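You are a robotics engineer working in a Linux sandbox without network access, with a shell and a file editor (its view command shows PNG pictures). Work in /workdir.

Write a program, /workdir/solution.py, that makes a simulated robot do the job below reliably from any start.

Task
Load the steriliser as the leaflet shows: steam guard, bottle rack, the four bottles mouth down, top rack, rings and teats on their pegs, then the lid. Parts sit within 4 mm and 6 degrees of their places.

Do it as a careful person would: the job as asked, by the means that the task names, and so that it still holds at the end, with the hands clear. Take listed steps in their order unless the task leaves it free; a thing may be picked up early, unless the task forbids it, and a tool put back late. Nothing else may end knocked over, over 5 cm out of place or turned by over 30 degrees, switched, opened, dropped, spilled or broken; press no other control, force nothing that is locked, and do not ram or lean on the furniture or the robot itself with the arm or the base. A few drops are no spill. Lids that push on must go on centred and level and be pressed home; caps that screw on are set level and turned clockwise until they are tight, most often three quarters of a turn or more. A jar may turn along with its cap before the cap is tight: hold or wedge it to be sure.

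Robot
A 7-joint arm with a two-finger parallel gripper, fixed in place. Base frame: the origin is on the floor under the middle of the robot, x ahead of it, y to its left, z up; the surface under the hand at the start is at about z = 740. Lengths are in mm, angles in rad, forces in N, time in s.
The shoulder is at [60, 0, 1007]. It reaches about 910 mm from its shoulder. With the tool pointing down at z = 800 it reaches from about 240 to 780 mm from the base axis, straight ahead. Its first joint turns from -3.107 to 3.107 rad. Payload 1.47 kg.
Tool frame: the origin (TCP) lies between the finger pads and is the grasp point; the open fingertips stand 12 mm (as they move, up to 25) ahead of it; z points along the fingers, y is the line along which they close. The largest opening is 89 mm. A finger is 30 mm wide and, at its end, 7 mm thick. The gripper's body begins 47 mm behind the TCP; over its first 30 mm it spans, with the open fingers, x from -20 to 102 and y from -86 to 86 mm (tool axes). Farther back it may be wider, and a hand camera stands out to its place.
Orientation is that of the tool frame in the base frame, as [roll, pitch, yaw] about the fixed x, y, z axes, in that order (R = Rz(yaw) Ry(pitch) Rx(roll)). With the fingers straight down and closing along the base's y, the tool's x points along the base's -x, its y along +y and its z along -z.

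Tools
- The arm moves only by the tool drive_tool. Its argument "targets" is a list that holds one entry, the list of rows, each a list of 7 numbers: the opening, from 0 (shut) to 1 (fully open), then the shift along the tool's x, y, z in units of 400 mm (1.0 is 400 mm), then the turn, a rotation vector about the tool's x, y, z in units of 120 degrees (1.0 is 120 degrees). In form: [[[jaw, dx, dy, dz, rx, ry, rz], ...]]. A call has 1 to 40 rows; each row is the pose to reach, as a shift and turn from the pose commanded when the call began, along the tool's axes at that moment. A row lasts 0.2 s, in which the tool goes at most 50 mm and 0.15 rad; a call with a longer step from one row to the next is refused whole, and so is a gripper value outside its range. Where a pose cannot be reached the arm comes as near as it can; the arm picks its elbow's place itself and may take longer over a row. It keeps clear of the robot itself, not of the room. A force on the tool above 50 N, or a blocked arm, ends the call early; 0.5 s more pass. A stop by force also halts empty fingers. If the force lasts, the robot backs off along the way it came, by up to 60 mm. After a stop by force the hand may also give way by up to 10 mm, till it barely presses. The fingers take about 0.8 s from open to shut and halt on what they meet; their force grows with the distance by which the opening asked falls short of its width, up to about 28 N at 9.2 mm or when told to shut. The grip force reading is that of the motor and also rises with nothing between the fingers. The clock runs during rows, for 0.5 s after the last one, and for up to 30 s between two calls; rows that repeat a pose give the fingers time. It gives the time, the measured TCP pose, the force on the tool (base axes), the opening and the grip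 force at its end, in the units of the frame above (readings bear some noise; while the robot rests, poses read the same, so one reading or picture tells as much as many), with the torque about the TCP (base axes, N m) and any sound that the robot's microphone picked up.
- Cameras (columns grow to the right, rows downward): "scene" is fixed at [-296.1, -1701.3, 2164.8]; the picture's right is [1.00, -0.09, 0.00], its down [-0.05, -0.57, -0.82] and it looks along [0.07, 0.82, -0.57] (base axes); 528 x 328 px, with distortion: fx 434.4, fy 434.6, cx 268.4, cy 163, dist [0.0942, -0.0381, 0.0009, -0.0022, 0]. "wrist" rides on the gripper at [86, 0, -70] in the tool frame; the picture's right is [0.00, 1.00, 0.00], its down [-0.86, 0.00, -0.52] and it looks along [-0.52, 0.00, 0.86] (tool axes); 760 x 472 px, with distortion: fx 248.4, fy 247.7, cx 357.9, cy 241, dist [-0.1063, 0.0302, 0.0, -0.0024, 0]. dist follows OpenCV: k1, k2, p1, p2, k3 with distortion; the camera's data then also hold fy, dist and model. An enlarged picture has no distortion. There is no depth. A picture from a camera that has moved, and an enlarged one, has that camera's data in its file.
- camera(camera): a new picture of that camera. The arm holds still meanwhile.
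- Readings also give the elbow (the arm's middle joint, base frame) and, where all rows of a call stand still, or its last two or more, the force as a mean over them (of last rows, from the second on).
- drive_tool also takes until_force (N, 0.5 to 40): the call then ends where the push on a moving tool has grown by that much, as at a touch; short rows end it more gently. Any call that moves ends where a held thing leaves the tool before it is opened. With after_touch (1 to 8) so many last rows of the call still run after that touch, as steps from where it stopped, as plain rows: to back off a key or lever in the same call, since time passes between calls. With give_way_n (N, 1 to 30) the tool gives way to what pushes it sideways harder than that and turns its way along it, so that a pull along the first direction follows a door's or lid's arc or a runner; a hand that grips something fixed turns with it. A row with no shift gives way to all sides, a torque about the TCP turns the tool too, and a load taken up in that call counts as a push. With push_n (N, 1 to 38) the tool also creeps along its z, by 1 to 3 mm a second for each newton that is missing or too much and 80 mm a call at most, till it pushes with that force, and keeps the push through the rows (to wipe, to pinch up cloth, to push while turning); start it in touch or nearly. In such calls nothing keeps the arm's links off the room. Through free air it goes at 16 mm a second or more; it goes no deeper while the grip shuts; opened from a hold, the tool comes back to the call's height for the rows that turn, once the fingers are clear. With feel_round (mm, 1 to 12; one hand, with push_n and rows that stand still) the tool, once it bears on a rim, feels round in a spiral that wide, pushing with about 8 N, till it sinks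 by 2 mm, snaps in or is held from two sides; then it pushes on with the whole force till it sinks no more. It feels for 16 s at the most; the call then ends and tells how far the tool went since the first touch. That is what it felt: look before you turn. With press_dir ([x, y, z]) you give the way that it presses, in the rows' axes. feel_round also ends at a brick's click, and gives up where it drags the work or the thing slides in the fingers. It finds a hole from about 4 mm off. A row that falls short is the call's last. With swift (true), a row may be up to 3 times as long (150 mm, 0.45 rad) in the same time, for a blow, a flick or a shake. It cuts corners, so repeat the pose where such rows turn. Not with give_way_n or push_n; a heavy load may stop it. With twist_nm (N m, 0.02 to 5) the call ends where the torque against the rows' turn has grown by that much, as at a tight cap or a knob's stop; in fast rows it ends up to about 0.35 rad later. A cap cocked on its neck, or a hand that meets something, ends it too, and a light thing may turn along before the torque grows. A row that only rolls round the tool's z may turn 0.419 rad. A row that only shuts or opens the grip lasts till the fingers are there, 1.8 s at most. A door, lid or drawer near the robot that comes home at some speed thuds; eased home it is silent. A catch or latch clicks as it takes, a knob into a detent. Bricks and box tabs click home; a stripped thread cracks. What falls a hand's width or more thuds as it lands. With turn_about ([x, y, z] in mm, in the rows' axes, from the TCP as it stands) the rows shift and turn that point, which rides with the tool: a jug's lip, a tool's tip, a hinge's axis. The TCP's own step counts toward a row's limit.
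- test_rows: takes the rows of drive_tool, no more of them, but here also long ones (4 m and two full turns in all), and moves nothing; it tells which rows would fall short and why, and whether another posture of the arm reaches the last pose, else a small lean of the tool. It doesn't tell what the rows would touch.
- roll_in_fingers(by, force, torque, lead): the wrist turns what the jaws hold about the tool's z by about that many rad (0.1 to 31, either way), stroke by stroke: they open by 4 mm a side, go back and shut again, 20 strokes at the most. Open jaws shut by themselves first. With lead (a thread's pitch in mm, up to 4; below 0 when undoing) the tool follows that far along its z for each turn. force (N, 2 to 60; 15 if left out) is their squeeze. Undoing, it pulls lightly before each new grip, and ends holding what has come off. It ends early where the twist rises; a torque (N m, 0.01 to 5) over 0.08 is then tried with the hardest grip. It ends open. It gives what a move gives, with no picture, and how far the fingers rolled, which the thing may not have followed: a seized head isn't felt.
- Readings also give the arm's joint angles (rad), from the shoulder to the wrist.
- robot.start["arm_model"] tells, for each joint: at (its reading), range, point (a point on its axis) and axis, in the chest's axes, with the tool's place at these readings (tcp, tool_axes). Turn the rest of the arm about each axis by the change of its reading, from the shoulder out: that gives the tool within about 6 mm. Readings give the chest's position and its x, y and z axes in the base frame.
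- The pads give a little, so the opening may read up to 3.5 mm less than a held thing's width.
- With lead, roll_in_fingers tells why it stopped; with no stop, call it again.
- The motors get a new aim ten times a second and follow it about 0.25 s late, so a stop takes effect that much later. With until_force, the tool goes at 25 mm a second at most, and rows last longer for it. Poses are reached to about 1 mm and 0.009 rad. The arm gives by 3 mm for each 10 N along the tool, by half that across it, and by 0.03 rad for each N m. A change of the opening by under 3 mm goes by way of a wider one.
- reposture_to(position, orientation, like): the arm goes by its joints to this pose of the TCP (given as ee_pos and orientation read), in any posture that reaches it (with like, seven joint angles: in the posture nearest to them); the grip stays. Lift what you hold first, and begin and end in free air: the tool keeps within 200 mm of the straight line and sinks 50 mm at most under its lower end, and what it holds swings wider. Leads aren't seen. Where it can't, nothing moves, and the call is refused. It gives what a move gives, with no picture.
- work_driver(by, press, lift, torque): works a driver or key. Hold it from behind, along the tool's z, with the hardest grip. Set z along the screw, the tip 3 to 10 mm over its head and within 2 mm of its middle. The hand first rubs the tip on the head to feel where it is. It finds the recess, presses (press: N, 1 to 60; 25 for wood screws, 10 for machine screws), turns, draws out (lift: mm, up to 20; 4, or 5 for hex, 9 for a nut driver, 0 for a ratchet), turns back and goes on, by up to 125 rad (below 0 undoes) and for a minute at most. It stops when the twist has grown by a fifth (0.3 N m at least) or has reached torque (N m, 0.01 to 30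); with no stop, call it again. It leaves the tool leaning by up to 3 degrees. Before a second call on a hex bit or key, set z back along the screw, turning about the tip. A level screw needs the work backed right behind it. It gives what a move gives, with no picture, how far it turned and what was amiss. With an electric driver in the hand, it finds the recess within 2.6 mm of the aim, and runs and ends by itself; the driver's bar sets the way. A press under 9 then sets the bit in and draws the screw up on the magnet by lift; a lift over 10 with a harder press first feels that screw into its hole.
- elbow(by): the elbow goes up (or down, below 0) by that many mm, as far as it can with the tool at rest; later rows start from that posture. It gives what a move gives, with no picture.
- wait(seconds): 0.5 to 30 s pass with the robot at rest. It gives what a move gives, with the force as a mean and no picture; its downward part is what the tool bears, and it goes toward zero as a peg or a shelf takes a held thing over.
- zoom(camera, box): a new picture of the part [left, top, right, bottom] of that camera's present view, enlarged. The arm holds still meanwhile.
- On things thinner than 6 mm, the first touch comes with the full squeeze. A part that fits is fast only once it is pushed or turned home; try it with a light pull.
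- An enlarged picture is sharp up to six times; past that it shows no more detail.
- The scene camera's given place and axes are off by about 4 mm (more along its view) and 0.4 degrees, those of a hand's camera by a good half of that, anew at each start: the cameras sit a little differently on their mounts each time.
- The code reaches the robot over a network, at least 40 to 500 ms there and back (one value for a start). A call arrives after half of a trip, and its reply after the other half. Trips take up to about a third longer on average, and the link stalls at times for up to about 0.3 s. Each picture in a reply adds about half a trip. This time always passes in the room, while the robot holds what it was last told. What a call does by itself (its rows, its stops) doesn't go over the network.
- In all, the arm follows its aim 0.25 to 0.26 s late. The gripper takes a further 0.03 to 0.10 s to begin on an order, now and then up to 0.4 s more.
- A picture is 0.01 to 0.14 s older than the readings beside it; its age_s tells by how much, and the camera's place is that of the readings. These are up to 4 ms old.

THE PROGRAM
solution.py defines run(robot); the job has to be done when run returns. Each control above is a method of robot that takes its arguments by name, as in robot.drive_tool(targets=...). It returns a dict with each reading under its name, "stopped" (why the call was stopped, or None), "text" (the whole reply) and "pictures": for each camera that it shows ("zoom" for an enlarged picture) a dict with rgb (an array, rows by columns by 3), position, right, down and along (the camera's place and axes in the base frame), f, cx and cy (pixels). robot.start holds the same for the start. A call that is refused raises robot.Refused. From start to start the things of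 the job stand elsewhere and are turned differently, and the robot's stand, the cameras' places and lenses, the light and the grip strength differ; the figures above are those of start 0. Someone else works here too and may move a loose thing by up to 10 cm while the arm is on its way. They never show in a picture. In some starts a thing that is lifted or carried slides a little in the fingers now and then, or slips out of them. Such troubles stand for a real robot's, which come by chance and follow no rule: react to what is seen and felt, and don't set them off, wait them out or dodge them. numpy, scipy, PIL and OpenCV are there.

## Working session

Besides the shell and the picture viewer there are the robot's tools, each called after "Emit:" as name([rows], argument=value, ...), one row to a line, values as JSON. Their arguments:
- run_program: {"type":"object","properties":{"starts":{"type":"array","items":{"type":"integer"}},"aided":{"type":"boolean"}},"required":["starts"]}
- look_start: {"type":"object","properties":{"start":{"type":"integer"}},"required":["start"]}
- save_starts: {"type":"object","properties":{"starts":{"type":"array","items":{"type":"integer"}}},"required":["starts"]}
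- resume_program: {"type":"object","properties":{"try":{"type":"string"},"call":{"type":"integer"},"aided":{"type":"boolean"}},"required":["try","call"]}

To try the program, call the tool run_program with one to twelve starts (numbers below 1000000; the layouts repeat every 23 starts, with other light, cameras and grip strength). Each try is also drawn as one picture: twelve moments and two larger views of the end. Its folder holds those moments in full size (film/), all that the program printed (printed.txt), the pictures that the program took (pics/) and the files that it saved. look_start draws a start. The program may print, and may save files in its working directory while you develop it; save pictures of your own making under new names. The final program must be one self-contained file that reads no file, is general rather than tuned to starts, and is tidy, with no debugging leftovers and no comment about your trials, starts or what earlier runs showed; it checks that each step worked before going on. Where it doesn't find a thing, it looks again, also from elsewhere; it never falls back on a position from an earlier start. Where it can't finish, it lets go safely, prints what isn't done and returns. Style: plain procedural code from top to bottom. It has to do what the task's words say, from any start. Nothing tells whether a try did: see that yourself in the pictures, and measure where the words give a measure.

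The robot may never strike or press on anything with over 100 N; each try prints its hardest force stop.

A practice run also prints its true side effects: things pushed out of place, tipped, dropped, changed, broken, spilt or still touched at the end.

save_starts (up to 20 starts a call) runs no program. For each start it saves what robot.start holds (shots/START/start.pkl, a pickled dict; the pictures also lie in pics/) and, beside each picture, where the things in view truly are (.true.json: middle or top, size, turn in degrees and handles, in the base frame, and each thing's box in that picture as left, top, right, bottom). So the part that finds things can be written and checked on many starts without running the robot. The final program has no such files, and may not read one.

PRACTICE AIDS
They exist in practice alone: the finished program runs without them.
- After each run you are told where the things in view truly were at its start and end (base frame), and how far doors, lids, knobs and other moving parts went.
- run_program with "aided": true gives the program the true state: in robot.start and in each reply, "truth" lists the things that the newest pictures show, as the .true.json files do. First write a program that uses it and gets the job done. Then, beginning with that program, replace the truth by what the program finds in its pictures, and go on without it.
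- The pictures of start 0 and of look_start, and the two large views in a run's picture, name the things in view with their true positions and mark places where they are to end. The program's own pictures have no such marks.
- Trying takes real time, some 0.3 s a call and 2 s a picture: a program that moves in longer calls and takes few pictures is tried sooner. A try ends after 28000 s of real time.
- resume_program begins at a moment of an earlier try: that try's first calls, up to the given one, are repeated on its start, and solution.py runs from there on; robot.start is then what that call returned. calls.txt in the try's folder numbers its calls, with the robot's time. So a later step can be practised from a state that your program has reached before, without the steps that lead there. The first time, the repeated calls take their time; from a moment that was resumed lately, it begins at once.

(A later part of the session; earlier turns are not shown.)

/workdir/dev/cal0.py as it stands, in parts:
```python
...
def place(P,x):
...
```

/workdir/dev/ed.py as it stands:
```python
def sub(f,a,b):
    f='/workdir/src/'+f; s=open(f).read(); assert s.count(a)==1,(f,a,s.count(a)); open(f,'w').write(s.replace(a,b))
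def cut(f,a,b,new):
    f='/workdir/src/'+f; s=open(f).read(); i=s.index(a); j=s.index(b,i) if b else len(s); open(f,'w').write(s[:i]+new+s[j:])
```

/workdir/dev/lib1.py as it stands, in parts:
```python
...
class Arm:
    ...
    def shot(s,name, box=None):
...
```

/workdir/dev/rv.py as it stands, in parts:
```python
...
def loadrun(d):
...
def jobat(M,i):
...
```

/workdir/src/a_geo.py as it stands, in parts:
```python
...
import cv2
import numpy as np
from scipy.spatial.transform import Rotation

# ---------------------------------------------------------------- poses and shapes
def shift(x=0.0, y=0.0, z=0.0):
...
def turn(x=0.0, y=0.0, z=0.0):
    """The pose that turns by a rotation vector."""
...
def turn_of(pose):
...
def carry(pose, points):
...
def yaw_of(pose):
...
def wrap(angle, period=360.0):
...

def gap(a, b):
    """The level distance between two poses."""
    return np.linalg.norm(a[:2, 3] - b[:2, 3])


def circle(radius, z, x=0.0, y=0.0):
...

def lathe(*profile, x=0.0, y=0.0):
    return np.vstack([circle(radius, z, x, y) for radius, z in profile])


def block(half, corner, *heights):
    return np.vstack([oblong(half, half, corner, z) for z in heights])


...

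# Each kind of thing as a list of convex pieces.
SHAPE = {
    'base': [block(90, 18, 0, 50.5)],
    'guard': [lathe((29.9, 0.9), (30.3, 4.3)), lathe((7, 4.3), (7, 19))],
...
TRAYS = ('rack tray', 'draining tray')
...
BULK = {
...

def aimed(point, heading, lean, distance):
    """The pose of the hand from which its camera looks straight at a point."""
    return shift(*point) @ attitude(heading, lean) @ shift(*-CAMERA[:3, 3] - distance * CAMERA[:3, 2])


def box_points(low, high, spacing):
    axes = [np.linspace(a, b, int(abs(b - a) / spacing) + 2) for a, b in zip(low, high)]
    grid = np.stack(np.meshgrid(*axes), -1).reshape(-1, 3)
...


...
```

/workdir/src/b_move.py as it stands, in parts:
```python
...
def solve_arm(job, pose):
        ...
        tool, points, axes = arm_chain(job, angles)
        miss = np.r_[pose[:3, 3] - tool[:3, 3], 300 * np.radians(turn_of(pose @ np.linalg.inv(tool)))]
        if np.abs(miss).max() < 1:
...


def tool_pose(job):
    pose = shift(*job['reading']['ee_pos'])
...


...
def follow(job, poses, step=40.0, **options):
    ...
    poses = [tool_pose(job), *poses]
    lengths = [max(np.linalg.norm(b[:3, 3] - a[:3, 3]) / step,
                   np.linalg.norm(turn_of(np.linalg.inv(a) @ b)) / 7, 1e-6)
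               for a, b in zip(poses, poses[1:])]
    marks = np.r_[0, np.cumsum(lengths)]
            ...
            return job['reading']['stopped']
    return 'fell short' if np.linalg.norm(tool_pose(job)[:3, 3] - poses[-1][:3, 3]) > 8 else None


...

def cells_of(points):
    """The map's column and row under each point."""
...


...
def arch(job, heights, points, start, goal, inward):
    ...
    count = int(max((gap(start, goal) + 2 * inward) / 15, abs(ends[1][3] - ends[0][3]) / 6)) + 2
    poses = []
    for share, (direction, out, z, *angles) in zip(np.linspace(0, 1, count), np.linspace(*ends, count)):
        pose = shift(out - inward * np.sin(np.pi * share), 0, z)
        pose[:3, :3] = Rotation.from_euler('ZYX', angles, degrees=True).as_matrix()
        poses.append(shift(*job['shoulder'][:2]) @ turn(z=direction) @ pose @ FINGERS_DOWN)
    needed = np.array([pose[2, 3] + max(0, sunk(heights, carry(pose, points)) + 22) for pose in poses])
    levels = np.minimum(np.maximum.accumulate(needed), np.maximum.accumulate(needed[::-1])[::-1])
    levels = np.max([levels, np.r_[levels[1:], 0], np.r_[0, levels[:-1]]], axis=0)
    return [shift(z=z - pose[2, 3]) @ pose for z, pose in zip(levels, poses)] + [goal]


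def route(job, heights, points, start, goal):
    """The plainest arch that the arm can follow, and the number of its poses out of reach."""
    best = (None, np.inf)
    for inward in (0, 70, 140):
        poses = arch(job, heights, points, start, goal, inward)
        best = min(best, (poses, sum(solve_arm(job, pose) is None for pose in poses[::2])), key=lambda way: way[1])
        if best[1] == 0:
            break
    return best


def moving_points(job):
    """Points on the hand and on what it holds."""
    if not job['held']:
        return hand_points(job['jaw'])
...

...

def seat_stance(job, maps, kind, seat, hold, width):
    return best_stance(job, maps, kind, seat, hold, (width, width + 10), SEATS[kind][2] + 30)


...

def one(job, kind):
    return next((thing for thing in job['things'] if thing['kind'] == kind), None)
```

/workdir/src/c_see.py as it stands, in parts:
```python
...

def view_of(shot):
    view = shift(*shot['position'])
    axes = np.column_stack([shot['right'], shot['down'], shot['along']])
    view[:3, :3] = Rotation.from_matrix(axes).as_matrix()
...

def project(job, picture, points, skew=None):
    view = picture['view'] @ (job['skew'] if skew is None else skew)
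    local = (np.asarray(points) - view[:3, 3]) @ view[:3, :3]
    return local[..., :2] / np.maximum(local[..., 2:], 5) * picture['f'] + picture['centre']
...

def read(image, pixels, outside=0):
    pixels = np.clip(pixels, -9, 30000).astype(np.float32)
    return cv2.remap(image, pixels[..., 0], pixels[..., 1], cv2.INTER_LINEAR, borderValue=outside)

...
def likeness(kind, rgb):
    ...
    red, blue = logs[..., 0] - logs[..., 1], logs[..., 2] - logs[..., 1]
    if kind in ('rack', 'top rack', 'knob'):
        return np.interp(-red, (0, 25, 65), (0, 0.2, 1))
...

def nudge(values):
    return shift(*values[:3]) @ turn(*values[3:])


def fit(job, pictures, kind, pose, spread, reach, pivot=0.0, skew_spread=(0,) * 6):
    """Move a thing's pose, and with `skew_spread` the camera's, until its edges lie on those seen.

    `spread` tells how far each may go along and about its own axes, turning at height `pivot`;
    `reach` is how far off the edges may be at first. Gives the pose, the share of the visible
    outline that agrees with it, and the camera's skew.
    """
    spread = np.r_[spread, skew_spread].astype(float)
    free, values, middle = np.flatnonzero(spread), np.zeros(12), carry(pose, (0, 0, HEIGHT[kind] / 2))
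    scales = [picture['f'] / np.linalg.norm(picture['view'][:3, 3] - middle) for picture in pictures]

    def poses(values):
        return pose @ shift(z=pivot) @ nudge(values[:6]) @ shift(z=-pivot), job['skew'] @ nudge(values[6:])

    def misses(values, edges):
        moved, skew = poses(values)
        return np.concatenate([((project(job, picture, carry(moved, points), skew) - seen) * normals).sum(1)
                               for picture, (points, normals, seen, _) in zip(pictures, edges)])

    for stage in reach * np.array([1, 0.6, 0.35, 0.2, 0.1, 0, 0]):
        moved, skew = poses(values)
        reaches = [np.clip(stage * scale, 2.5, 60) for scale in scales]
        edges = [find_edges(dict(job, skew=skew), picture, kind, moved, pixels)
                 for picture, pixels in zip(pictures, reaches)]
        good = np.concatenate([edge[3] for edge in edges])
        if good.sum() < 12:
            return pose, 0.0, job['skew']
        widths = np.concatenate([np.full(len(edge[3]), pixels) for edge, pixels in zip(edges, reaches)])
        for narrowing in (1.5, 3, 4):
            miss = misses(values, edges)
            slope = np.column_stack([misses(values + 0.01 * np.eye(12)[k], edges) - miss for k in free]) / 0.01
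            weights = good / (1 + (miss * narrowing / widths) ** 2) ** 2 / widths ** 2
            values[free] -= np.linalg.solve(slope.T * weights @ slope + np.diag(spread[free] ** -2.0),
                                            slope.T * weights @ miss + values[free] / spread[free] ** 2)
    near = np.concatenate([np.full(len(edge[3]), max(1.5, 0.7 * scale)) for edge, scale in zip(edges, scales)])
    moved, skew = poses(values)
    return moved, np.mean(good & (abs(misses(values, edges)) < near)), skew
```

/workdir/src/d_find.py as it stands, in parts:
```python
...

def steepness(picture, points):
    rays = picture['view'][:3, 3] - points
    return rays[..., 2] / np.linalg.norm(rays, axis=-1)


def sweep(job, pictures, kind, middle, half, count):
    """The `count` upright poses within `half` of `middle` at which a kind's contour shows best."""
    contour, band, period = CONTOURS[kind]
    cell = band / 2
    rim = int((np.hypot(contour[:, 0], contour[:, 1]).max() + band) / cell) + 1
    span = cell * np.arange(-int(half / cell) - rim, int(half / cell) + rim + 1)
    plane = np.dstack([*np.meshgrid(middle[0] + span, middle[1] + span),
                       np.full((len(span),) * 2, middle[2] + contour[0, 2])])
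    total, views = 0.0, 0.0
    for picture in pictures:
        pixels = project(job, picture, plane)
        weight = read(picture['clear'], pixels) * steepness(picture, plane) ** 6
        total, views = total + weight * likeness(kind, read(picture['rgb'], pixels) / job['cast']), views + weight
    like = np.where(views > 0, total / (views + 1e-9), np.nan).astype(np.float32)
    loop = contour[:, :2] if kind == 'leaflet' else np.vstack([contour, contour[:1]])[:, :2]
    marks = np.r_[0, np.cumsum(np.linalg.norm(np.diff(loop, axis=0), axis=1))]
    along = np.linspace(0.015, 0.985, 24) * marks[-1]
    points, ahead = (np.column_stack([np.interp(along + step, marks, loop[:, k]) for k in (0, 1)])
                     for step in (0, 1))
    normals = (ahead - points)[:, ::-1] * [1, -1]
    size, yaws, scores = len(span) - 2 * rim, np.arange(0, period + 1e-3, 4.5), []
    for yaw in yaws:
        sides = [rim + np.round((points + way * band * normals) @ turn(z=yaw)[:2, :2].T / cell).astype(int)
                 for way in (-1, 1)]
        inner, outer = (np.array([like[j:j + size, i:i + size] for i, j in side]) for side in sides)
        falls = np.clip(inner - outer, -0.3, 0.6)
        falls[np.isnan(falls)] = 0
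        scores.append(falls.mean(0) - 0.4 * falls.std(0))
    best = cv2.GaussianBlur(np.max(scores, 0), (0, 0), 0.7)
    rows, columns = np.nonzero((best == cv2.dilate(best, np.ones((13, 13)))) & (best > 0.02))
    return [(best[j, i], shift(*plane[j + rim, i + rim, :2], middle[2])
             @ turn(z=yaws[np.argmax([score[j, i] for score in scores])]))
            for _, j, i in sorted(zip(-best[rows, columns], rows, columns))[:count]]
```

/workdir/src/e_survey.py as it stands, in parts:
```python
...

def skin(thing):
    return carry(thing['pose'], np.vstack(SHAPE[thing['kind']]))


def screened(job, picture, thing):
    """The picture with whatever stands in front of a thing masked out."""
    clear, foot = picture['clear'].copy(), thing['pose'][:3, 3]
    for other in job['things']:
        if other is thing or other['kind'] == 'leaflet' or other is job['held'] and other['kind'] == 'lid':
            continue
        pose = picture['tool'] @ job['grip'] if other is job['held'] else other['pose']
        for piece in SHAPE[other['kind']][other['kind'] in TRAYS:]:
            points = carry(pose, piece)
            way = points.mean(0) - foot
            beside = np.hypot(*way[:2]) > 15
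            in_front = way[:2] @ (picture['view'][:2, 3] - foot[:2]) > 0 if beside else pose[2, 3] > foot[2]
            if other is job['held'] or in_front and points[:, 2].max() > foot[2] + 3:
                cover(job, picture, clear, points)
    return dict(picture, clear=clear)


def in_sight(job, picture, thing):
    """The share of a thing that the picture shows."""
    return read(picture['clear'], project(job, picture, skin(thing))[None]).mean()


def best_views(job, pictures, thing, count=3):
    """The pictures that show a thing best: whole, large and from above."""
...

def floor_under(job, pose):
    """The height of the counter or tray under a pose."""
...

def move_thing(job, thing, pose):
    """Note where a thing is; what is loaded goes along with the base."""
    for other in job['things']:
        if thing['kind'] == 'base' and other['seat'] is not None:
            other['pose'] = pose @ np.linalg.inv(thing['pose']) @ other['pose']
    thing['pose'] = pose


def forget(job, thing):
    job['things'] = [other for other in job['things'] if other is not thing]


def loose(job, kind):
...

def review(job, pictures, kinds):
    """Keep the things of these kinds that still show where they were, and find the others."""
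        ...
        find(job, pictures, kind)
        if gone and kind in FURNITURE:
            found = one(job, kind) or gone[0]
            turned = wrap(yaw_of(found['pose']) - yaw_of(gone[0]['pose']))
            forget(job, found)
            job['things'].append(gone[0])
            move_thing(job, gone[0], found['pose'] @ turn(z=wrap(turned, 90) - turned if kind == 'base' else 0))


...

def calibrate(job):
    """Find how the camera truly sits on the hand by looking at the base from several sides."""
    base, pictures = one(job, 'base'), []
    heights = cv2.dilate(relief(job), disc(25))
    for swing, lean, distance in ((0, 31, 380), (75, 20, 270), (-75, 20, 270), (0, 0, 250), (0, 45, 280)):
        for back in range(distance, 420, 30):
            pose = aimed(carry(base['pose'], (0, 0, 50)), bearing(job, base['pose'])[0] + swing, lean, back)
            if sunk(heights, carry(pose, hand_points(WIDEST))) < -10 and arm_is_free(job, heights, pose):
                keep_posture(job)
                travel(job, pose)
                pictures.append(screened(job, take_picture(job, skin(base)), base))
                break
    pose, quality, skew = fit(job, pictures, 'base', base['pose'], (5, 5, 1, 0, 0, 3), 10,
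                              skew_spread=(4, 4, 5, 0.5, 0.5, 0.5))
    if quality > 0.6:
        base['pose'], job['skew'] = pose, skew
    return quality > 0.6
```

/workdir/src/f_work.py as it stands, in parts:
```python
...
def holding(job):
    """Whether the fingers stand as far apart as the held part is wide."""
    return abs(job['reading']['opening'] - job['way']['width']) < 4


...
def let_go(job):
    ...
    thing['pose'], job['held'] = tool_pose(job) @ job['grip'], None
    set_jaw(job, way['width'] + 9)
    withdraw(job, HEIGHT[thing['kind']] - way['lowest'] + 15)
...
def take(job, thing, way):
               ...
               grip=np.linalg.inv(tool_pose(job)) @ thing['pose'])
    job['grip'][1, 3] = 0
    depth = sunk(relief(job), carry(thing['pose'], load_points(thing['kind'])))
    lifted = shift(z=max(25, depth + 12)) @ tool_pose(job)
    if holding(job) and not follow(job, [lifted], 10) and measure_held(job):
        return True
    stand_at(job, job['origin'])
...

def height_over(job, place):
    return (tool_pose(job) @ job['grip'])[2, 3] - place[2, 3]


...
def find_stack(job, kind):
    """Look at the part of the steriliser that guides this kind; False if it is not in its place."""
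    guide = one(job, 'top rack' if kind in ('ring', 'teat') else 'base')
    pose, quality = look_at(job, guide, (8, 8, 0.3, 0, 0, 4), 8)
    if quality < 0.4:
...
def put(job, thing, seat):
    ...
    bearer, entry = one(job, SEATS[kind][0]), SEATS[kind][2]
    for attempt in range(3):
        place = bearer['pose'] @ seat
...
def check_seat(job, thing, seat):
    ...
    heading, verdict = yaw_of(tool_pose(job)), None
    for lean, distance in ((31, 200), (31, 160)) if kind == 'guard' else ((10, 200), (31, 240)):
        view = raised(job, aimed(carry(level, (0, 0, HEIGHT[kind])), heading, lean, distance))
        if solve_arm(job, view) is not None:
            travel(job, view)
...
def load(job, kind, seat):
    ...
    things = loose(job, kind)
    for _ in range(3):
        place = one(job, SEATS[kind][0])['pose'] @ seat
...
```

```bash
cd /workdir/dev; cp -r ../src ../src_bak_019; python - <<'E'
from ed import *
# follow: let the arm come to rest before judging a miss
sub('b_move.py',"""    return 'fell short' if np.linalg.norm(tool_pose(job)[:3, 3] - poses[-1][:3, 3]) > 8 else None
""","""    if distance(tool_pose(job), poses[-1]) > 3:
        rest(job)
    return 'fell short' if distance(tool_pose(job), poses[-1]) > 8 else None
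""")
sub('b_move.py',"""    lengths = [max(np.linalg.norm(b[:3, 3] - a[:3, 3]) / step,
                   np.linalg.norm(turn_of(np.linalg.inv(a) @ b)) / 7, 1e-6)
""","""    lengths = [max(distance(a, b) / step, np.linalg.norm(turn_of(inv(a) @ b)) / 7, 1e-6)
""")
sub('a_geo.py',"""def gap(a, b):
    \"\"\"The level distance between two poses.\"\"\"
    return np.linalg.norm(a[:2, 3] - b[:2, 3])
""","""def distance(a, b):
    return norm(a[:3, 3] - b[:3, 3])


def gap(a, b):
    \"\"\"The level distance between two poses.\"\"\"
    return norm(a[:2, 3] - b[:2, 3])
""")
sub('a_geo.py',"""def aimed(point, heading, lean, distance):
    \"\"\"The pose of the hand from which its camera looks straight at a point.\"\"\"
    return shift(*point) @ attitude(heading, lean) @ shift(*-CAMERA[:3, 3] - distance * CAMERA[:3, 2])
""","""def aimed(point, heading, lean, back):
    \"\"\"The pose of the hand from which its camera looks straight at a point from `back` away.\"\"\"
    return shift(*point) @ attitude(heading, lean) @ shift(*-CAMERA[:3, 3] - back * CAMERA[:3, 2])
""")
sub('a_geo.py',"import numpy as np\n","import numpy as np\nfrom numpy.linalg import inv, norm\n")
sub('e_survey.py',"""    for swing, lean, distance in ((0, 31, 380), (75, 20, 270), (-75, 20, 270), (0, 0, 250), (0, 45, 280)):
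        for back in range(distance, 420, 30):
""","""    for swing, lean, nearest in ((0, 31, 380), (75, 20, 270), (-75, 20, 270), (0, 0, 250), (0, 45, 280)):
        for back in range(nearest, 420, 30):
""")
sub('f_work.py',"for lean, distance in ((31, 200)","for lean, back in ((31, 200)")
sub('f_work.py',"heading, lean, distance))","heading, lean, back))")
import glob
for f in glob.glob('/workdir/src/[a-h]_*.py'):
    s=open(f).read().replace('np.linalg.inv(','inv(').replace('np.linalg.norm(','norm('); open(f,'w').write(s)
sub('c_see.py',"('rack', 'top rack', 'knob')","('rack', 'top rack')")
# the base: small changes count in part
cut('e_survey.py',"def move_thing","def forget",'''def move_thing(job, thing, pose):
    """Note where a thing is. One look counts only in part against the base's calibrated place."""
    if thing['kind'] == 'base':
        if job['calibrated'] and gap(pose, thing['pose']) < 3:
            pose = blend(thing['pose'], pose, 0.25)
        for other in job['things']:
            if other['seat'] is not None:
                other['pose'] = pose @ inv(thing['pose']) @ other['pose']
    thing['pose'] = pose


''')
sub('f_work.py',"""    change = pose @ inv(guide['pose'])
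    if guide['kind'] == 'base' or gap(pose, guide['pose']) > 4:
        move_thing(job, one(job, 'base'), change @ one(job, 'base')['pose'])
    guide['pose'] = pose
    return True
""","""    if guide is not base and gap(pose, guide['pose']) > 4:
        move_thing(job, base, pose @ inv(guide['pose']) @ base['pose'])
    move_thing(job, guide, pose)
    return True
""")
sub('f_work.py',"""    guide = one(job, 'top rack' if kind in ('ring', 'teat') else 'base')
""","""    base = one(job, 'base')
    guide = one(job, 'top rack') if SEATS[kind][0] == 'top rack' else base
""")
E
cd ..; ./build.sh; awk 'length>100{print FILENAME":"FNR": "$0}' src/[a-h]_*.py
```

```text
1238 solution.py
src/a_geo.py:109:                       *(lathe((14, 4), (3.5, 64), x=x, y=80) for x in (-118.5, -39.5, 39.5, 118.5))],
src/a_geo.py:121:     'draining tray': tray(160, 130) + [circle(radius, z, x, 80) for x in (-118.5, -39.5, 39.5, 118.5)
src/b_move.py:117:     pieces = [carry(thing['pose'], piece) for thing in job['things'] for piece in BULK[thing['kind']]
src/b_move.py:161:     for share, (direction, out, z, *angles) in zip(np.linspace(0, 1, count), np.linspace(*ends, count)):
src/b_move.py:165:     needed = np.array([pose[2, 3] + max(0, sunk(heights, carry(pose, points)) + 22) for pose in poses])
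src/b_move.py:176:         best = min(best, (poses, sum(solve_arm(job, pose) is None for pose in poses[::2])), key=lambda way: way[1])
src/b_move.py:240:     poses = route(job, cv2.dilate(relief(job), disc(20)), moving_points(job), tool_pose(job), goal)[0]
src/b_move.py:250:     """The grips on an upright part, cheapest first; `hold` is the tool's pose in the part's frame."""
src/b_move.py:278:         if arm_is_free(job, maps[MARGINS[1]], pose) and solve_arm(job, shift(z=rise) @ pose) is not None:
src/b_move.py:302:         taking, start = best_stance(job, here, kind, thing['pose'], hold, (width, way['opening']), 80)
src/c_see.py:152:     score = score[:, 1:-1] * peak * read(picture['clear'], lines)[:, 7:-7] * (jump[:, 1:-1] > 0.035) * (fall[:, 1:-1] > 0.12)
src/c_see.py:155:     offset = steps[7:-7][best] + np.clip((after - before) / (4 * (2 * at - before - after) + 1e-9), -0.25, 0.25)
src/c_see.py:171:     free, values, middle = np.flatnonzero(spread), np.zeros(12), carry(pose, (0, 0, HEIGHT[kind] / 2))
src/c_see.py:175:         return pose @ shift(z=pivot) @ nudge(values[:6]) @ shift(z=-pivot), job['skew'] @ nudge(values[6:])
src/c_see.py:179:         return np.concatenate([((project(job, picture, carry(moved, points), skew) - seen) * normals).sum(1)
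src/c_see.py:190:         widths = np.concatenate([np.full(len(edge[3]), pixels) for edge, pixels in zip(edges, reaches)])
src/c_see.py:193:             slope = np.column_stack([misses(values + 0.01 * np.eye(12)[k], edges) - miss for k in free]) / 0.01
src/c_see.py:195:             values[free] -= np.linalg.solve(slope.T * weights @ slope + np.diag(spread[free] ** -2.0),
src/c_see.py:196:                                             slope.T * weights @ miss + values[free] / spread[free] ** 2)
src/c_see.py:197:     near = np.concatenate([np.full(len(edge[3]), max(1.5, 0.7 * scale)) for edge, scale in zip(edges, scales)])
src/d_find.py:37:         total, views = total + weight * likeness(kind, read(picture['rgb'], pixels) / job['cast']), views + weight
src/d_find.py:47:         sides = [rim + np.round((points + way * band * normals) @ turn(z=yaw)[:2, :2].T / cell).astype(int)
src/e_survey.py:15:         if other is thing or other['kind'] == 'leaflet' or other is job['held'] and other['kind'] == 'lid':
src/e_survey.py:22:             in_front = way[:2] @ (picture['view'][:2, 3] - foot[:2]) > 0 if beside else pose[2, 3] > foot[2]
src/e_survey.py:86:             found.append((score + quality + (2 * post_shows(job, pictures, pose) if kind == 'rack' else 0), pose))
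src/e_survey.py:106:     colours = np.vstack([read(picture['rgb'] * picture['clear'][..., None], project(job, picture, spots)[None])[0]
src/e_survey.py:149:             move_thing(job, gone[0], found['pose'] @ turn(z=wrap(turned, 90) - turned if kind == 'base' else 0))
src/e_survey.py:156:     pictures = [look_from(job, direction + swing, 330, 1150, 33) for direction in (-45, -10, 25, 60, 90)]
src/e_survey.py:162:     directions = [bearing(job, thing['pose'])[0] for thing in job['things'] if thing['kind'] in FURNITURE[:3]]
src/e_survey.py:175:     for swing, lean, nearest in ((0, 31, 380), (75, 20, 270), (-75, 20, 270), (0, 0, 250), (0, 45, 280)):
src/e_survey.py:177:             pose = aimed(carry(base['pose'], (0, 0, 50)), bearing(job, base['pose'])[0] + swing, lean, back)
src/e_survey.py:178:             if sunk(heights, carry(pose, hand_points(WIDEST))) < -10 and arm_is_free(job, heights, pose):
src/f_work.py:88:     return seat_stance(job, maps_round(job, thing, place), thing['kind'], place, hold, job['way']['width'])[1]
src/f_work.py:128:     asides = [carry(heading, (x, y, 0)) for x, y in ((-40, 170), (-40, -170), (-110, 0)) if kind in SQUARE]
src/f_work.py:182:     level = thing['pose'] = shift(*thing['pose'][:2, 3], place[2, 3]) @ turn(z=yaw_of(thing['pose']))
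```

```bash
cd /workdir/dev; python - <<'E'
from ed import *
# ---- a_geo
sub('a_geo.py',"""# Each kind of thing as a list of convex pieces.
""","""# Each kind of thing as a list of convex pieces.
DRAINING_PEGS = (-118.5, -39.5, 39.5, 118.5)
""")
sub('a_geo.py',"x=x, y=80) for x in (-118.5, -39.5, 39.5, 118.5))]","x=x, y=80) for x in DRAINING_PEGS)]")
sub('a_geo.py',"circle(radius, z, x, 80) for x in (-118.5, -39.5, 39.5, 118.5)","circle(radius, z, x, 80) for x in DRAINING_PEGS")
sub('a_geo.py',"""def block(half, corner, *heights):""","""def block(half, corner, *heights):
    \"\"\"A square with rounded corners, at each of these heights.\"\"\"""")
sub('a_geo.py',"""def lathe(*profile, x=0.0, y=0.0):""","""def lathe(*profile, x=0.0, y=0.0):
    \"\"\"A round body, given as pairs of radius and height.\"\"\"""")
sub('a_geo.py',"""def box_points(low, high, spacing):""","""def box_points(low, high, spacing):
    \"\"\"Points on the faces of a box.\"\"\"""")
# ---- b_move
sub('b_move.py',"""    pieces = [carry(thing['pose'], piece) for thing in job['things'] for piece in BULK[thing['kind']]
              if not any(thing is other for other in (job['held'], *leave_out))]
""","""    standing = [thing for thing in job['things']
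                if not any(thing is other for other in (job['held'], *leave_out))]
    pieces = [carry(thing['pose'], piece) for thing in standing for piece in BULK[thing['kind']]]
""")
cut('b_move.py',"    poses = []\n    for share, (direction","def moving_points",'''    poses = []
    for index, (direction, out, z, *angles) in enumerate(np.linspace(*ends, count)):
        pose = shift(out - inward * np.sin(np.pi * index / (count - 1)), 0, z)
        pose[:3, :3] = Rotation.from_euler('ZYX', angles, degrees=True).as_matrix()
        poses.append(shift(*job['shoulder'][:2]) @ turn(z=direction) @ pose @ FINGERS_DOWN)
    needed = [pose[2, 3] + max(0, sunk(heights, carry(pose, points)) + 22) for pose in poses]
    levels = np.minimum(np.maximum.accumulate(needed), np.maximum.accumulate(needed[::-1])[::-1])
    levels = np.max([levels, np.r_[levels[1:], 0], np.r_[0, levels[:-1]]], axis=0)
    return [shift(z=z - pose[2, 3]) @ pose for z, pose in zip(levels, poses)] + [goal]


def route(job, heights, points, start, goal):
    """The plainest arch that the arm can follow, and the number of its poses out of reach."""
    best, fewest = None, np.inf
    for inward in (0, 70, 140):
        poses = arch(job, heights, points, start, goal, inward)
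        too_far = sum(solve_arm(job, pose) is None for pose in poses[::2])
        if too_far < fewest:
            best, fewest = poses, too_far
        if fewest == 0:
            break
    return best, fewest


''')
sub('b_move.py',"""    poses = route(job, cv2.dilate(relief(job), disc(20)), moving_points(job), tool_pose(job), goal)[0]
""","""    heights = cv2.dilate(relief(job), disc(20))
    poses = route(job, heights, moving_points(job), tool_pose(job), goal)[0]
""")
sub('b_move.py','''"""The grips on an upright part, cheapest first; `hold` is the tool's pose in the part's frame."""''','''"""The grips on an upright part, cheapest first; `hold` is the tool's pose in its frame."""''')
sub('b_move.py',"""        if arm_is_free(job, maps[MARGINS[1]], pose) and solve_arm(job, shift(z=rise) @ pose) is not None:
""","""        if arm_is_free(job, maps[MARGINS[1]], pose) and in_reach(job, shift(z=rise) @ pose):
""")
sub('b_move.py',"sum(solve_arm(job, pose) is None for pose","sum(not in_reach(job, pose) for pose")
sub('f_work.py',"if solve_arm(job, view) is not None:","if in_reach(job, view):")
sub('b_move.py',"""def tool_pose(job):""","""def in_reach(job, pose):
    return solve_arm(job, pose) is not None


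def tool_pose(job):""")
sub('b_move.py',"""        taking, start = best_stance(job, here, kind, thing['pose'], hold, (width, way['opening']), 80)
""","""        openings = width, way['opening']
        taking, start = best_stance(job, here, kind, thing['pose'], hold, openings, 80)
""")
sub('b_move.py',"""

def one(job, kind):
    return next((thing for thing in job['things'] if thing['kind'] == kind), None)
""","")
sub('b_move.py',"""def cells_of(points):""","""def one(job, kind):
    \"\"\"The first known thing of a kind, or None.\"\"\"
    return next((thing for thing in job['things'] if thing['kind'] == kind), None)


def cells_of(points):""")
sub('b_move.py',"""def seat_stance(job, maps, kind, seat, hold, width):
""","""def seat_stance(job, maps, kind, seat, hold, width):
    \"\"\"The best stance at a seat, with room to let go and to come from above.\"\"\"
""")
# ---- c_see
cut('c_see.py',"    jump = norm(colours[:, 8:-4]","def nudge",'''    brightness = colours.mean((1, 2))[:, None] + 20
    jump = norm(colours[:, 8:-4] - colours[:, 4:-8], axis=2) / brightness
    before, at, after = jump[:, :-2], jump[:, 1:-1], jump[:, 2:]
    fall = (like[:, 1:-13] - like[:, 13:-1]) * signs[:, None]
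    fall[signs == 0] = 1
    steps, clear = steps[7:-7], read(picture['clear'], lines)[:, 7:-7]
    score = np.sqrt(at) * np.clip(fall, 0, 0.6) * (1 - 0.4 * (steps / (reach + 2)) ** 2)
    score *= clear * (at >= before) * (at > after) * (at > 0.035) * (fall > 0.12)
    best = np.arange(len(points)), score.argmax(1)
    between = (after - before)[best] / (4 * (2 * at - before - after)[best] + 1e-9)
    offset = steps[best[1]] + np.clip(between, -0.25, 0.25)
    return points, normals, pixels + offset[:, None] * normals, score.max(1) > 0


''')
cut('c_see.py',"def nudge",None,'''def nudge(values):
    return shift(*values[:3]) @ turn(*values[3:])


def nudged(job, pose, pivot, values):
    """A thing's pose and the camera's skew, each changed by six of the values."""
    moved = pose @ shift(z=pivot) @ nudge(values[:6]) @ shift(z=-pivot)
    return moved, job['skew'] @ nudge(values[6:])


def misses(job, pictures, edges, pose, skew):
    """How many pixels each point of the outline lies off the edge that was found for it."""
    return np.concatenate([
        ((project(job, picture, carry(pose, points), skew) - seen) * normals).sum(1)
        for picture, (points, normals, seen, _) in zip(pictures, edges)])


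def fit(job, pictures, kind, pose, spread, reach, pivot=0.0, skew_spread=(0,) * 6):
    """Move a thing's pose, and with `skew_spread` the camera's, until its edges lie on those seen.

    `spread` tells how far each may go along and about its own axes, turning at height `pivot`;
    `reach` is how far off the edges may be at first. Gives the pose, the share of the visible
    outline that agrees with it, and the camera's skew.
    """
    spread = np.r_[spread, skew_spread].astype(float)
    free, values = np.flatnonzero(spread), np.zeros(12)
    middle = carry(pose, (0, 0, HEIGHT[kind] / 2))
    scales = np.array([shot['f'] / norm(shot['view'][:3, 3] - middle) for shot in pictures])
    for stage in reach * np.array([1, 0.6, 0.35, 0.2, 0.1, 0, 0]):
        moved, skew = nudged(job, pose, pivot, values)
        reaches = np.clip(stage * scales, 2.5, 60)
        edges = [find_edges(dict(job, skew=skew), picture, kind, moved, pixels)
                 for picture, pixels in zip(pictures, reaches)]
        good, counts = np.concatenate([edge[3] for edge in edges]), [len(edge[3]) for edge in edges]
        if good.sum() < 12:
            return pose, 0.0, job['skew']
        widths = np.repeat(reaches, counts)
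        for narrowing in (1.5, 3, 4):
            miss, *beside = (misses(job, pictures, edges, *nudged(job, pose, pivot, values + step))
                             for step in (0, *0.01 * np.eye(12)[free]))
            slope = (beside - miss) / 0.01
            weighted = slope * good / (1 + (miss * narrowing / widths) ** 2) ** 2 / widths ** 2
            values[free] -= np.linalg.solve(weighted @ slope.T + np.diag(spread[free] ** -2.0),
                                            weighted @ miss + values[free] / spread[free] ** 2)
    moved, skew = nudged(job, pose, pivot, values)
    near = np.repeat(np.maximum(1.5, 0.7 * scales), counts)
    return moved, np.mean(good & (abs(misses(job, pictures, edges, moved, skew)) < near)), skew


''')
sub('c_see.py',"""def view_of(shot):
""","""def view_of(shot):
    \"\"\"The pose of the camera that took a shot.\"\"\"
""")
sub('c_see.py',"""def project(job, picture, points, skew=None):
""","""def project(job, picture, points, skew=None):
    \"\"\"The pixels of points; `skew` is how the camera truly sits against its given place.\"\"\"
""")
sub('c_see.py',"def read(image, pixels, outside=0):","def read(image, pixels):")
sub('c_see.py',", cv2.INTER_LINEAR, borderValue=outside)",", cv2.INTER_LINEAR)")
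# ---- d_find
cut('d_find.py',"def steepness",None,'''def steepness(picture, points):
    """How steeply a picture looks down on points: 1 from straight above."""
    rays = picture['view'][:3, 3] - points
    return rays[..., 2] / norm(rays, axis=-1)


def likeness_map(job, pictures, kind, plane):
    """How much each point of a level grid looks like this kind; NaN where no picture shows it."""
    total, views = 0.0, 0.0
    for picture in pictures:
        pixels = project(job, picture, plane)
        weight = read(picture['clear'], pixels) * steepness(picture, plane) ** 6
        total = total + weight * likeness(kind, read(picture['rgb'], pixels) / job['cast'])
        views = views + weight
    return np.where(views > 0, total / (views + 1e-9), np.nan).astype(np.float32)


def probes(kind):
    """Level points just inside a kind's contour, and their partners just outside it."""
    contour, band, _ = CONTOURS[kind]
    loop = contour[:, :2] if kind == 'leaflet' else np.vstack([contour, contour[:1]])[:, :2]
    marks = np.r_[0, np.cumsum(norm(np.diff(loop, axis=0), axis=1))]
    along = np.linspace(0.015, 0.985, 24) * marks[-1]
    points, ahead = (np.column_stack([np.interp(along + step, marks, loop[:, k]) for k in (0, 1)])
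                     for step in (0, 1))
    normals = (ahead - points)[:, ::-1] * [1, -1]
    return np.array([points - band * normals, points + band * normals])


def sweep(job, pictures, kind, middle, half, count):
    """The `count` upright poses within `half` of `middle` at which a kind's contour shows best."""
    contour, band, period = CONTOURS[kind]
    cell = band / 2
    rim = int((np.hypot(contour[:, 0], contour[:, 1]).max() + band) / cell) + 1
    span = cell * np.arange(-int(half / cell) - rim, int(half / cell) + rim + 1)
    plane = np.dstack([*np.meshgrid(middle[0] + span, middle[1] + span),
                       np.full((len(span),) * 2, middle[2] + contour[0, 2])])
    like, pairs = likeness_map(job, pictures, kind, plane), probes(kind)
    size, yaws, scores = len(span) - 2 * rim, np.arange(0, period + 1e-3, 4.5), []
    for yaw in yaws:
        sides = rim + np.round(pairs @ turn(z=yaw)[:2, :2].T / cell).astype(int)
        inner, outer = (np.array([like[j:j + size, i:i + size] for i, j in side]) for side in sides)
        falls = np.clip(inner - outer, -0.3, 0.6)
        falls[np.isnan(falls)] = 0
        scores.append(falls.mean(0) - 0.4 * falls.std(0))
    best = cv2.GaussianBlur(np.max(scores, 0), (0, 0), 0.7)
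    rows, columns = np.nonzero((best == cv2.dilate(best, np.ones((13, 13)))) & (best > 0.02))
    return [(best[j, i], shift(*plane[j + rim, i + rim, :2], middle[2])
             @ turn(z=yaws[np.argmax([score[j, i] for score in scores])]))
            for _, j, i in sorted(zip(-best[rows, columns], rows, columns))[:count]]


''')
# ---- e_survey
cut('e_survey.py',"def skin","def in_sight",'''def skin(thing):
    return carry(thing['pose'], np.vstack(SHAPE[thing['kind']]))


def in_front(picture, points, pose, foot):
    """Whether these points of something at `pose` may hide what stands at `foot`."""
    way = (points.mean(0) - foot)[:2]
    if points[:, 2].max() <= foot[2] + 3:
        return False
    return way @ (picture['view'][:2, 3] - foot[:2]) > 0 if norm(way) > 15 else pose[2, 3] > foot[2]


def screened(job, picture, thing):
    """The picture with whatever stands in front of a thing masked out."""
    clear = picture['clear'].copy()
    for other in job['things']:
        held = other is job['held']
        if other is thing or other['kind'] == 'leaflet' or held and other['kind'] == 'lid':
            continue
        pose = picture['tool'] @ job['grip'] if held else other['pose']
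        for piece in SHAPE[other['kind']][other['kind'] in TRAYS:]:
            if held or in_front(picture, carry(pose, piece), pose, thing['pose'][:3, 3]):
                cover(job, picture, clear, carry(pose, piece))
    return dict(picture, clear=clear)


''')
cut('e_survey.py',"def best_views","def floor_under",'''def best_views(job, pictures, thing):
    """The three pictures that show a thing best: whole and from above."""
    middle = carry(thing['pose'], (0, 0, HEIGHT[thing['kind']] / 2))
    worth = [(in_sight(job, picture, thing) * steepness(picture, middle)) ** 2
             for picture in pictures]
    return [screened(job, pictures[k], thing) for k in np.argsort(worth, kind='stable')[-3:]]


''')
sub('e_survey.py',"""            inside = abs((inv(thing['pose']) @ pose)[:2, 3]) < SHAPE[thing['kind']][0].max(0)[:2]
            if inside.all():
""","""            if all(abs((inv(thing['pose']) @ pose)[:2, 3]) < SHAPE[thing['kind']][0].max(0)[:2]):
""")
sub('e_survey.py',"""            found.append((score + quality + (2 * post_shows(job, pictures, pose) if kind == 'rack' else 0), pose))
""","""            post = post_shows(job, pictures, pose) if kind == 'rack' else 0
            found.append((score + quality + 2 * post, pose))
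""")
sub('e_survey.py',"""    colours = np.vstack([read(picture['rgb'] * picture['clear'][..., None], project(job, picture, spots)[None])[0]
                         for picture in pictures])
""","""    colours = np.vstack([read(picture['rgb'] * picture['clear'][..., None],
                              project(job, picture, spots)[None])[0] for picture in pictures])
""")
sub('e_survey.py',"""        if gone and kind in FURNITURE:
            found = one(job, kind) or gone[0]
            turned = wrap(yaw_of(found['pose']) - yaw_of(gone[0]['pose']))
            forget(job, found)
            job['things'].append(gone[0])
            move_thing(job, gone[0], found['pose'] @ turn(z=wrap(turned, 90) - turned if kind == 'base' else 0))
""","""        if gone and kind in FURNITURE:
            restore(job, gone[0])
""")
sub('e_survey.py',"""def review(job, pictures, kinds):""","""def restore(job, thing):
    \"\"\"Take a piece of furniture back on the list, at its new place if it was found elsewhere.\"\"\"
    found = one(job, thing['kind'])
    job['things'].append(thing)
    if found:
        forget(job, found)
        turned = wrap(yaw_of(found['pose']) - yaw_of(thing['pose']))
        quarters = wrap(turned, 90) - turned if thing['kind'] == 'base' else 0
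        move_thing(job, thing, found['pose'] @ turn(z=quarters))


def review(job, pictures, kinds):""")
sub('e_survey.py',"""    pictures = [look_from(job, direction + swing, 330, 1150, 33) for direction in (-45, -10, 25, 60, 90)]
""","""    pictures = [look_from(job, direction + swing, 330, 1150, 33)
                for direction in (-45, -10, 25, 60, 90)]
""")
sub('e_survey.py',"""    directions = [bearing(job, thing['pose'])[0] for thing in job['things'] if thing['kind'] in FURNITURE[:3]]
""","""    directions = [bearing(job, thing['pose'])[0] for thing in job['things']
                  if thing['kind'] in FURNITURE[:3]]
""")
cut('e_survey.py',"def calibrate",None,'''def calibrate(job):
    """Find how the camera truly sits on the hand by looking at the base from several sides."""
    base, pictures = one(job, 'base'), []
    top, direction = carry(base['pose'], (0, 0, 50)), bearing(job, base['pose'])[0]
    heights, hand = cv2.dilate(relief(job), disc(25)), hand_points(WIDEST)
    sides = (0, 31, 380), (75, 20, 270), (-75, 20, 270), (0, 0, 250), (0, 45, 280)
    for swing, lean, nearest in sides:
        for back in range(nearest, 420, 30):
            pose = aimed(top, direction + swing, lean, back)
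            if sunk(heights, carry(pose, hand)) < -10 and arm_is_free(job, heights, pose):
                keep_posture(job)
                travel(job, pose)
                pictures.append(screened(job, take_picture(job, skin(base)), base))
                break
    if len(pictures) < 2:
        return False
    pose, quality, skew = fit(job, pictures, 'base', base['pose'], (5, 5, 1, 0, 0, 3), 10,
                              skew_spread=(4, 4, 5, 0.5, 0.5, 0.5))
    if quality > 0.6:
        base['pose'], job['skew'] = pose, skew
    return quality > 0.6


''')
# ---- f_work
sub('f_work.py','''    """Whether the fingers stand as far apart as the held part is wide."""
    return abs(job['reading']['opening'] - job['way']['width']) < 4
''','''    """Whether something keeps the shut fingers apart."""
    return job['reading']['opening'] > 3
''')
sub('f_work.py',"set_jaw(job, way['width'] + 9)","set_jaw(job, max(way['width'], job['reading']['opening']) + 9)")
sub('f_work.py',"""    job['grip'][1, 3] = 0
    depth""","""    job['grip'][1, 3] = 0
    if abs(job['reading']['opening'] - way['width']) > 4:
        let_go(job)
        return False
    depth""")
sub('f_work.py',"if holding(job) and not follow(job, [lifted], 10) and measure_held(job):","if not follow(job, [lifted], 10) and measure_held(job):")
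sub('f_work.py',"""    thing, hold = job['held'], inv(job['grip'])
    return seat_stance(job, maps_round(job, thing, place), thing['kind'], place, hold, job['way']['width'])[1]
""","""    kind, maps = job['held']['kind'], maps_round(job, job['held'], place)
    return seat_stance(job, maps, kind, place, inv(job['grip']), job['way']['width'])[1]
""")
sub('f_work.py',"""    asides = [carry(heading, (x, y, 0)) for x, y in ((-40, 170), (-40, -170), (-110, 0)) if kind in SQUARE]
    if SEATS[kind][0] == 'top rack':
""","""    asides = []
    if kind in SQUARE:
        asides = carry(heading, [(-40, 170, 0), (-40, -170, 0), (-110, 0, 0)])
    if SEATS[kind][0] == 'top rack':
""")
sub('f_work.py',"""    level = thing['pose'] = shift(*thing['pose'][:2, 3], place[2, 3]) @ turn(z=yaw_of(thing['pose']))
    heading, verdict = yaw_of(tool_pose(job)), None
""","""    level = shift(*thing['pose'][:2, 3], place[2, 3]) @ turn(z=yaw_of(thing['pose']))
    thing['pose'], heading, verdict = level, yaw_of(tool_pose(job)), None
""")
sub('f_work.py',"""def height_over(job, place):
""","""def height_over(job, place):
    \"\"\"How far the held part is above a place.\"\"\"
""")
sub('f_work.py',"for attempt in range(3):","for _ in range(3):")
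E
cd ..; ./build.sh; awk 'length>100{print FILENAME":"FNR": "$0}' src/[a-h]_*.py; cat dev/vis.py | head -20
```

```text
1299 solution.py
from data import *
import types
S=types.ModuleType('S')
exec(compile(''.join(open('src/'+f).read() for f in sorted(os.listdir('src')) if f[0] in 'abcdefg'),'core','exec'),S.__dict__)
globals().update({k:v for k,v in S.__dict__.items() if not k.startswith('__')})
def tthings(tr):
    out=[]
    for t in tr or []:
        if t['name'] in NAMES:
            k=NAMES[t['name']]; c=t['centre']
            out.append(dict(kind=k,pose=shift(c[0],c[1],t['foot_top_z'][0])@turn(z=t['yaw']),tilt=t['tilt'],centre=np.array(c)))
    return out
def mkjob(n,wide):
    s=pickle.load(open(f'shots/{n}/start.pkl','rb')); chest=shift(*s['chest position']); chest[:3,:3]=np.array(s['chest axes']).T
    job=dict(robot=types.SimpleNamespace(start=s),reading=s,arm=s['arm_model'],chest=chest,shoulder=carry(chest,s['arm_model']['point'][0]),jaw=WIDEST,held=None,grip=None,things=[],skew=np.eye(4),table=740.)
    job['mount']=np.linalg.inv(tool_pose(job))@view_of(s['pictures']['wrist']); job['mounts']=[job['mount']]
    w=wide[450:465,300:420].reshape(-1,3).mean(0); job['cast']=(w/w[1]).astype(np.float32)
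    return job
def pic8(job,m): return make_picture(job,dict(m['pic'],rgb=rgb(m)),m['tool'],m['opening'])
def draw(job,pic,kind,pose,hidden=(),gain=1.5,im=None):
```

```bash
cd /workdir; export OMP_NUM_THREADS=1; cat > dev/regress.py <<'E'
from rv import *
import time
O=types.ModuleType('O')
exec(compile(''.join(open('src_bak_019/'+f).read() for f in sorted(os.listdir('src_bak_019')) if f[0] in 'abcdefg'),'old','exec'),O.__dict__)
for d in sys.argv[1:]:
    M=loadrun(d); res=[]
    for X in (O,S):
        t=time.time()
        job=jobat(M,8); job['things']=[]; job['calibrated']=False; job['skew']=M[20]['skew']; job['cast']=M[20]['cast']
        P=[X.make_picture(job,dict(M[i]['pic'],rgb=rgb(M[i])),M[i]['tool'],M[i]['opening']) for i in range(9)]
        X.review(job,P,(*FURNITURE,*LOOSE)); r=[t['pose'] for t in job['things']]
        X.review(job,P,(*FURNITURE,*LOOSE)); r+=[t['pose'] for t in job['things']]
        for k in ('guard','rack','lid'):
            w=X.plan_pick(job,one(job,k),one(job,'base')['pose']@SEATS[k][1][0]); r.append(w['pose'])
        r+=X.route(job,X.relief(job),hand_points(80),r[-3],r[-1])[0]
        res.append(np.array(r)); print(len(job['things']),round(time.time()-t,1),end=' | ')
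    print(d,abs(res[0]-res[1]).max())
E
python dev/regress.py 019_start58 019_start79 019_start75
```

```text
20 30.5 | 20 34.4 | 019_start58 6.991740519879386e-12
20 36.2 | 20 38.7 | 019_start79 1.2960299500264227e-11
20 37.2 | 20 37.2 | 019_start75 1.432454155292362e-11
```

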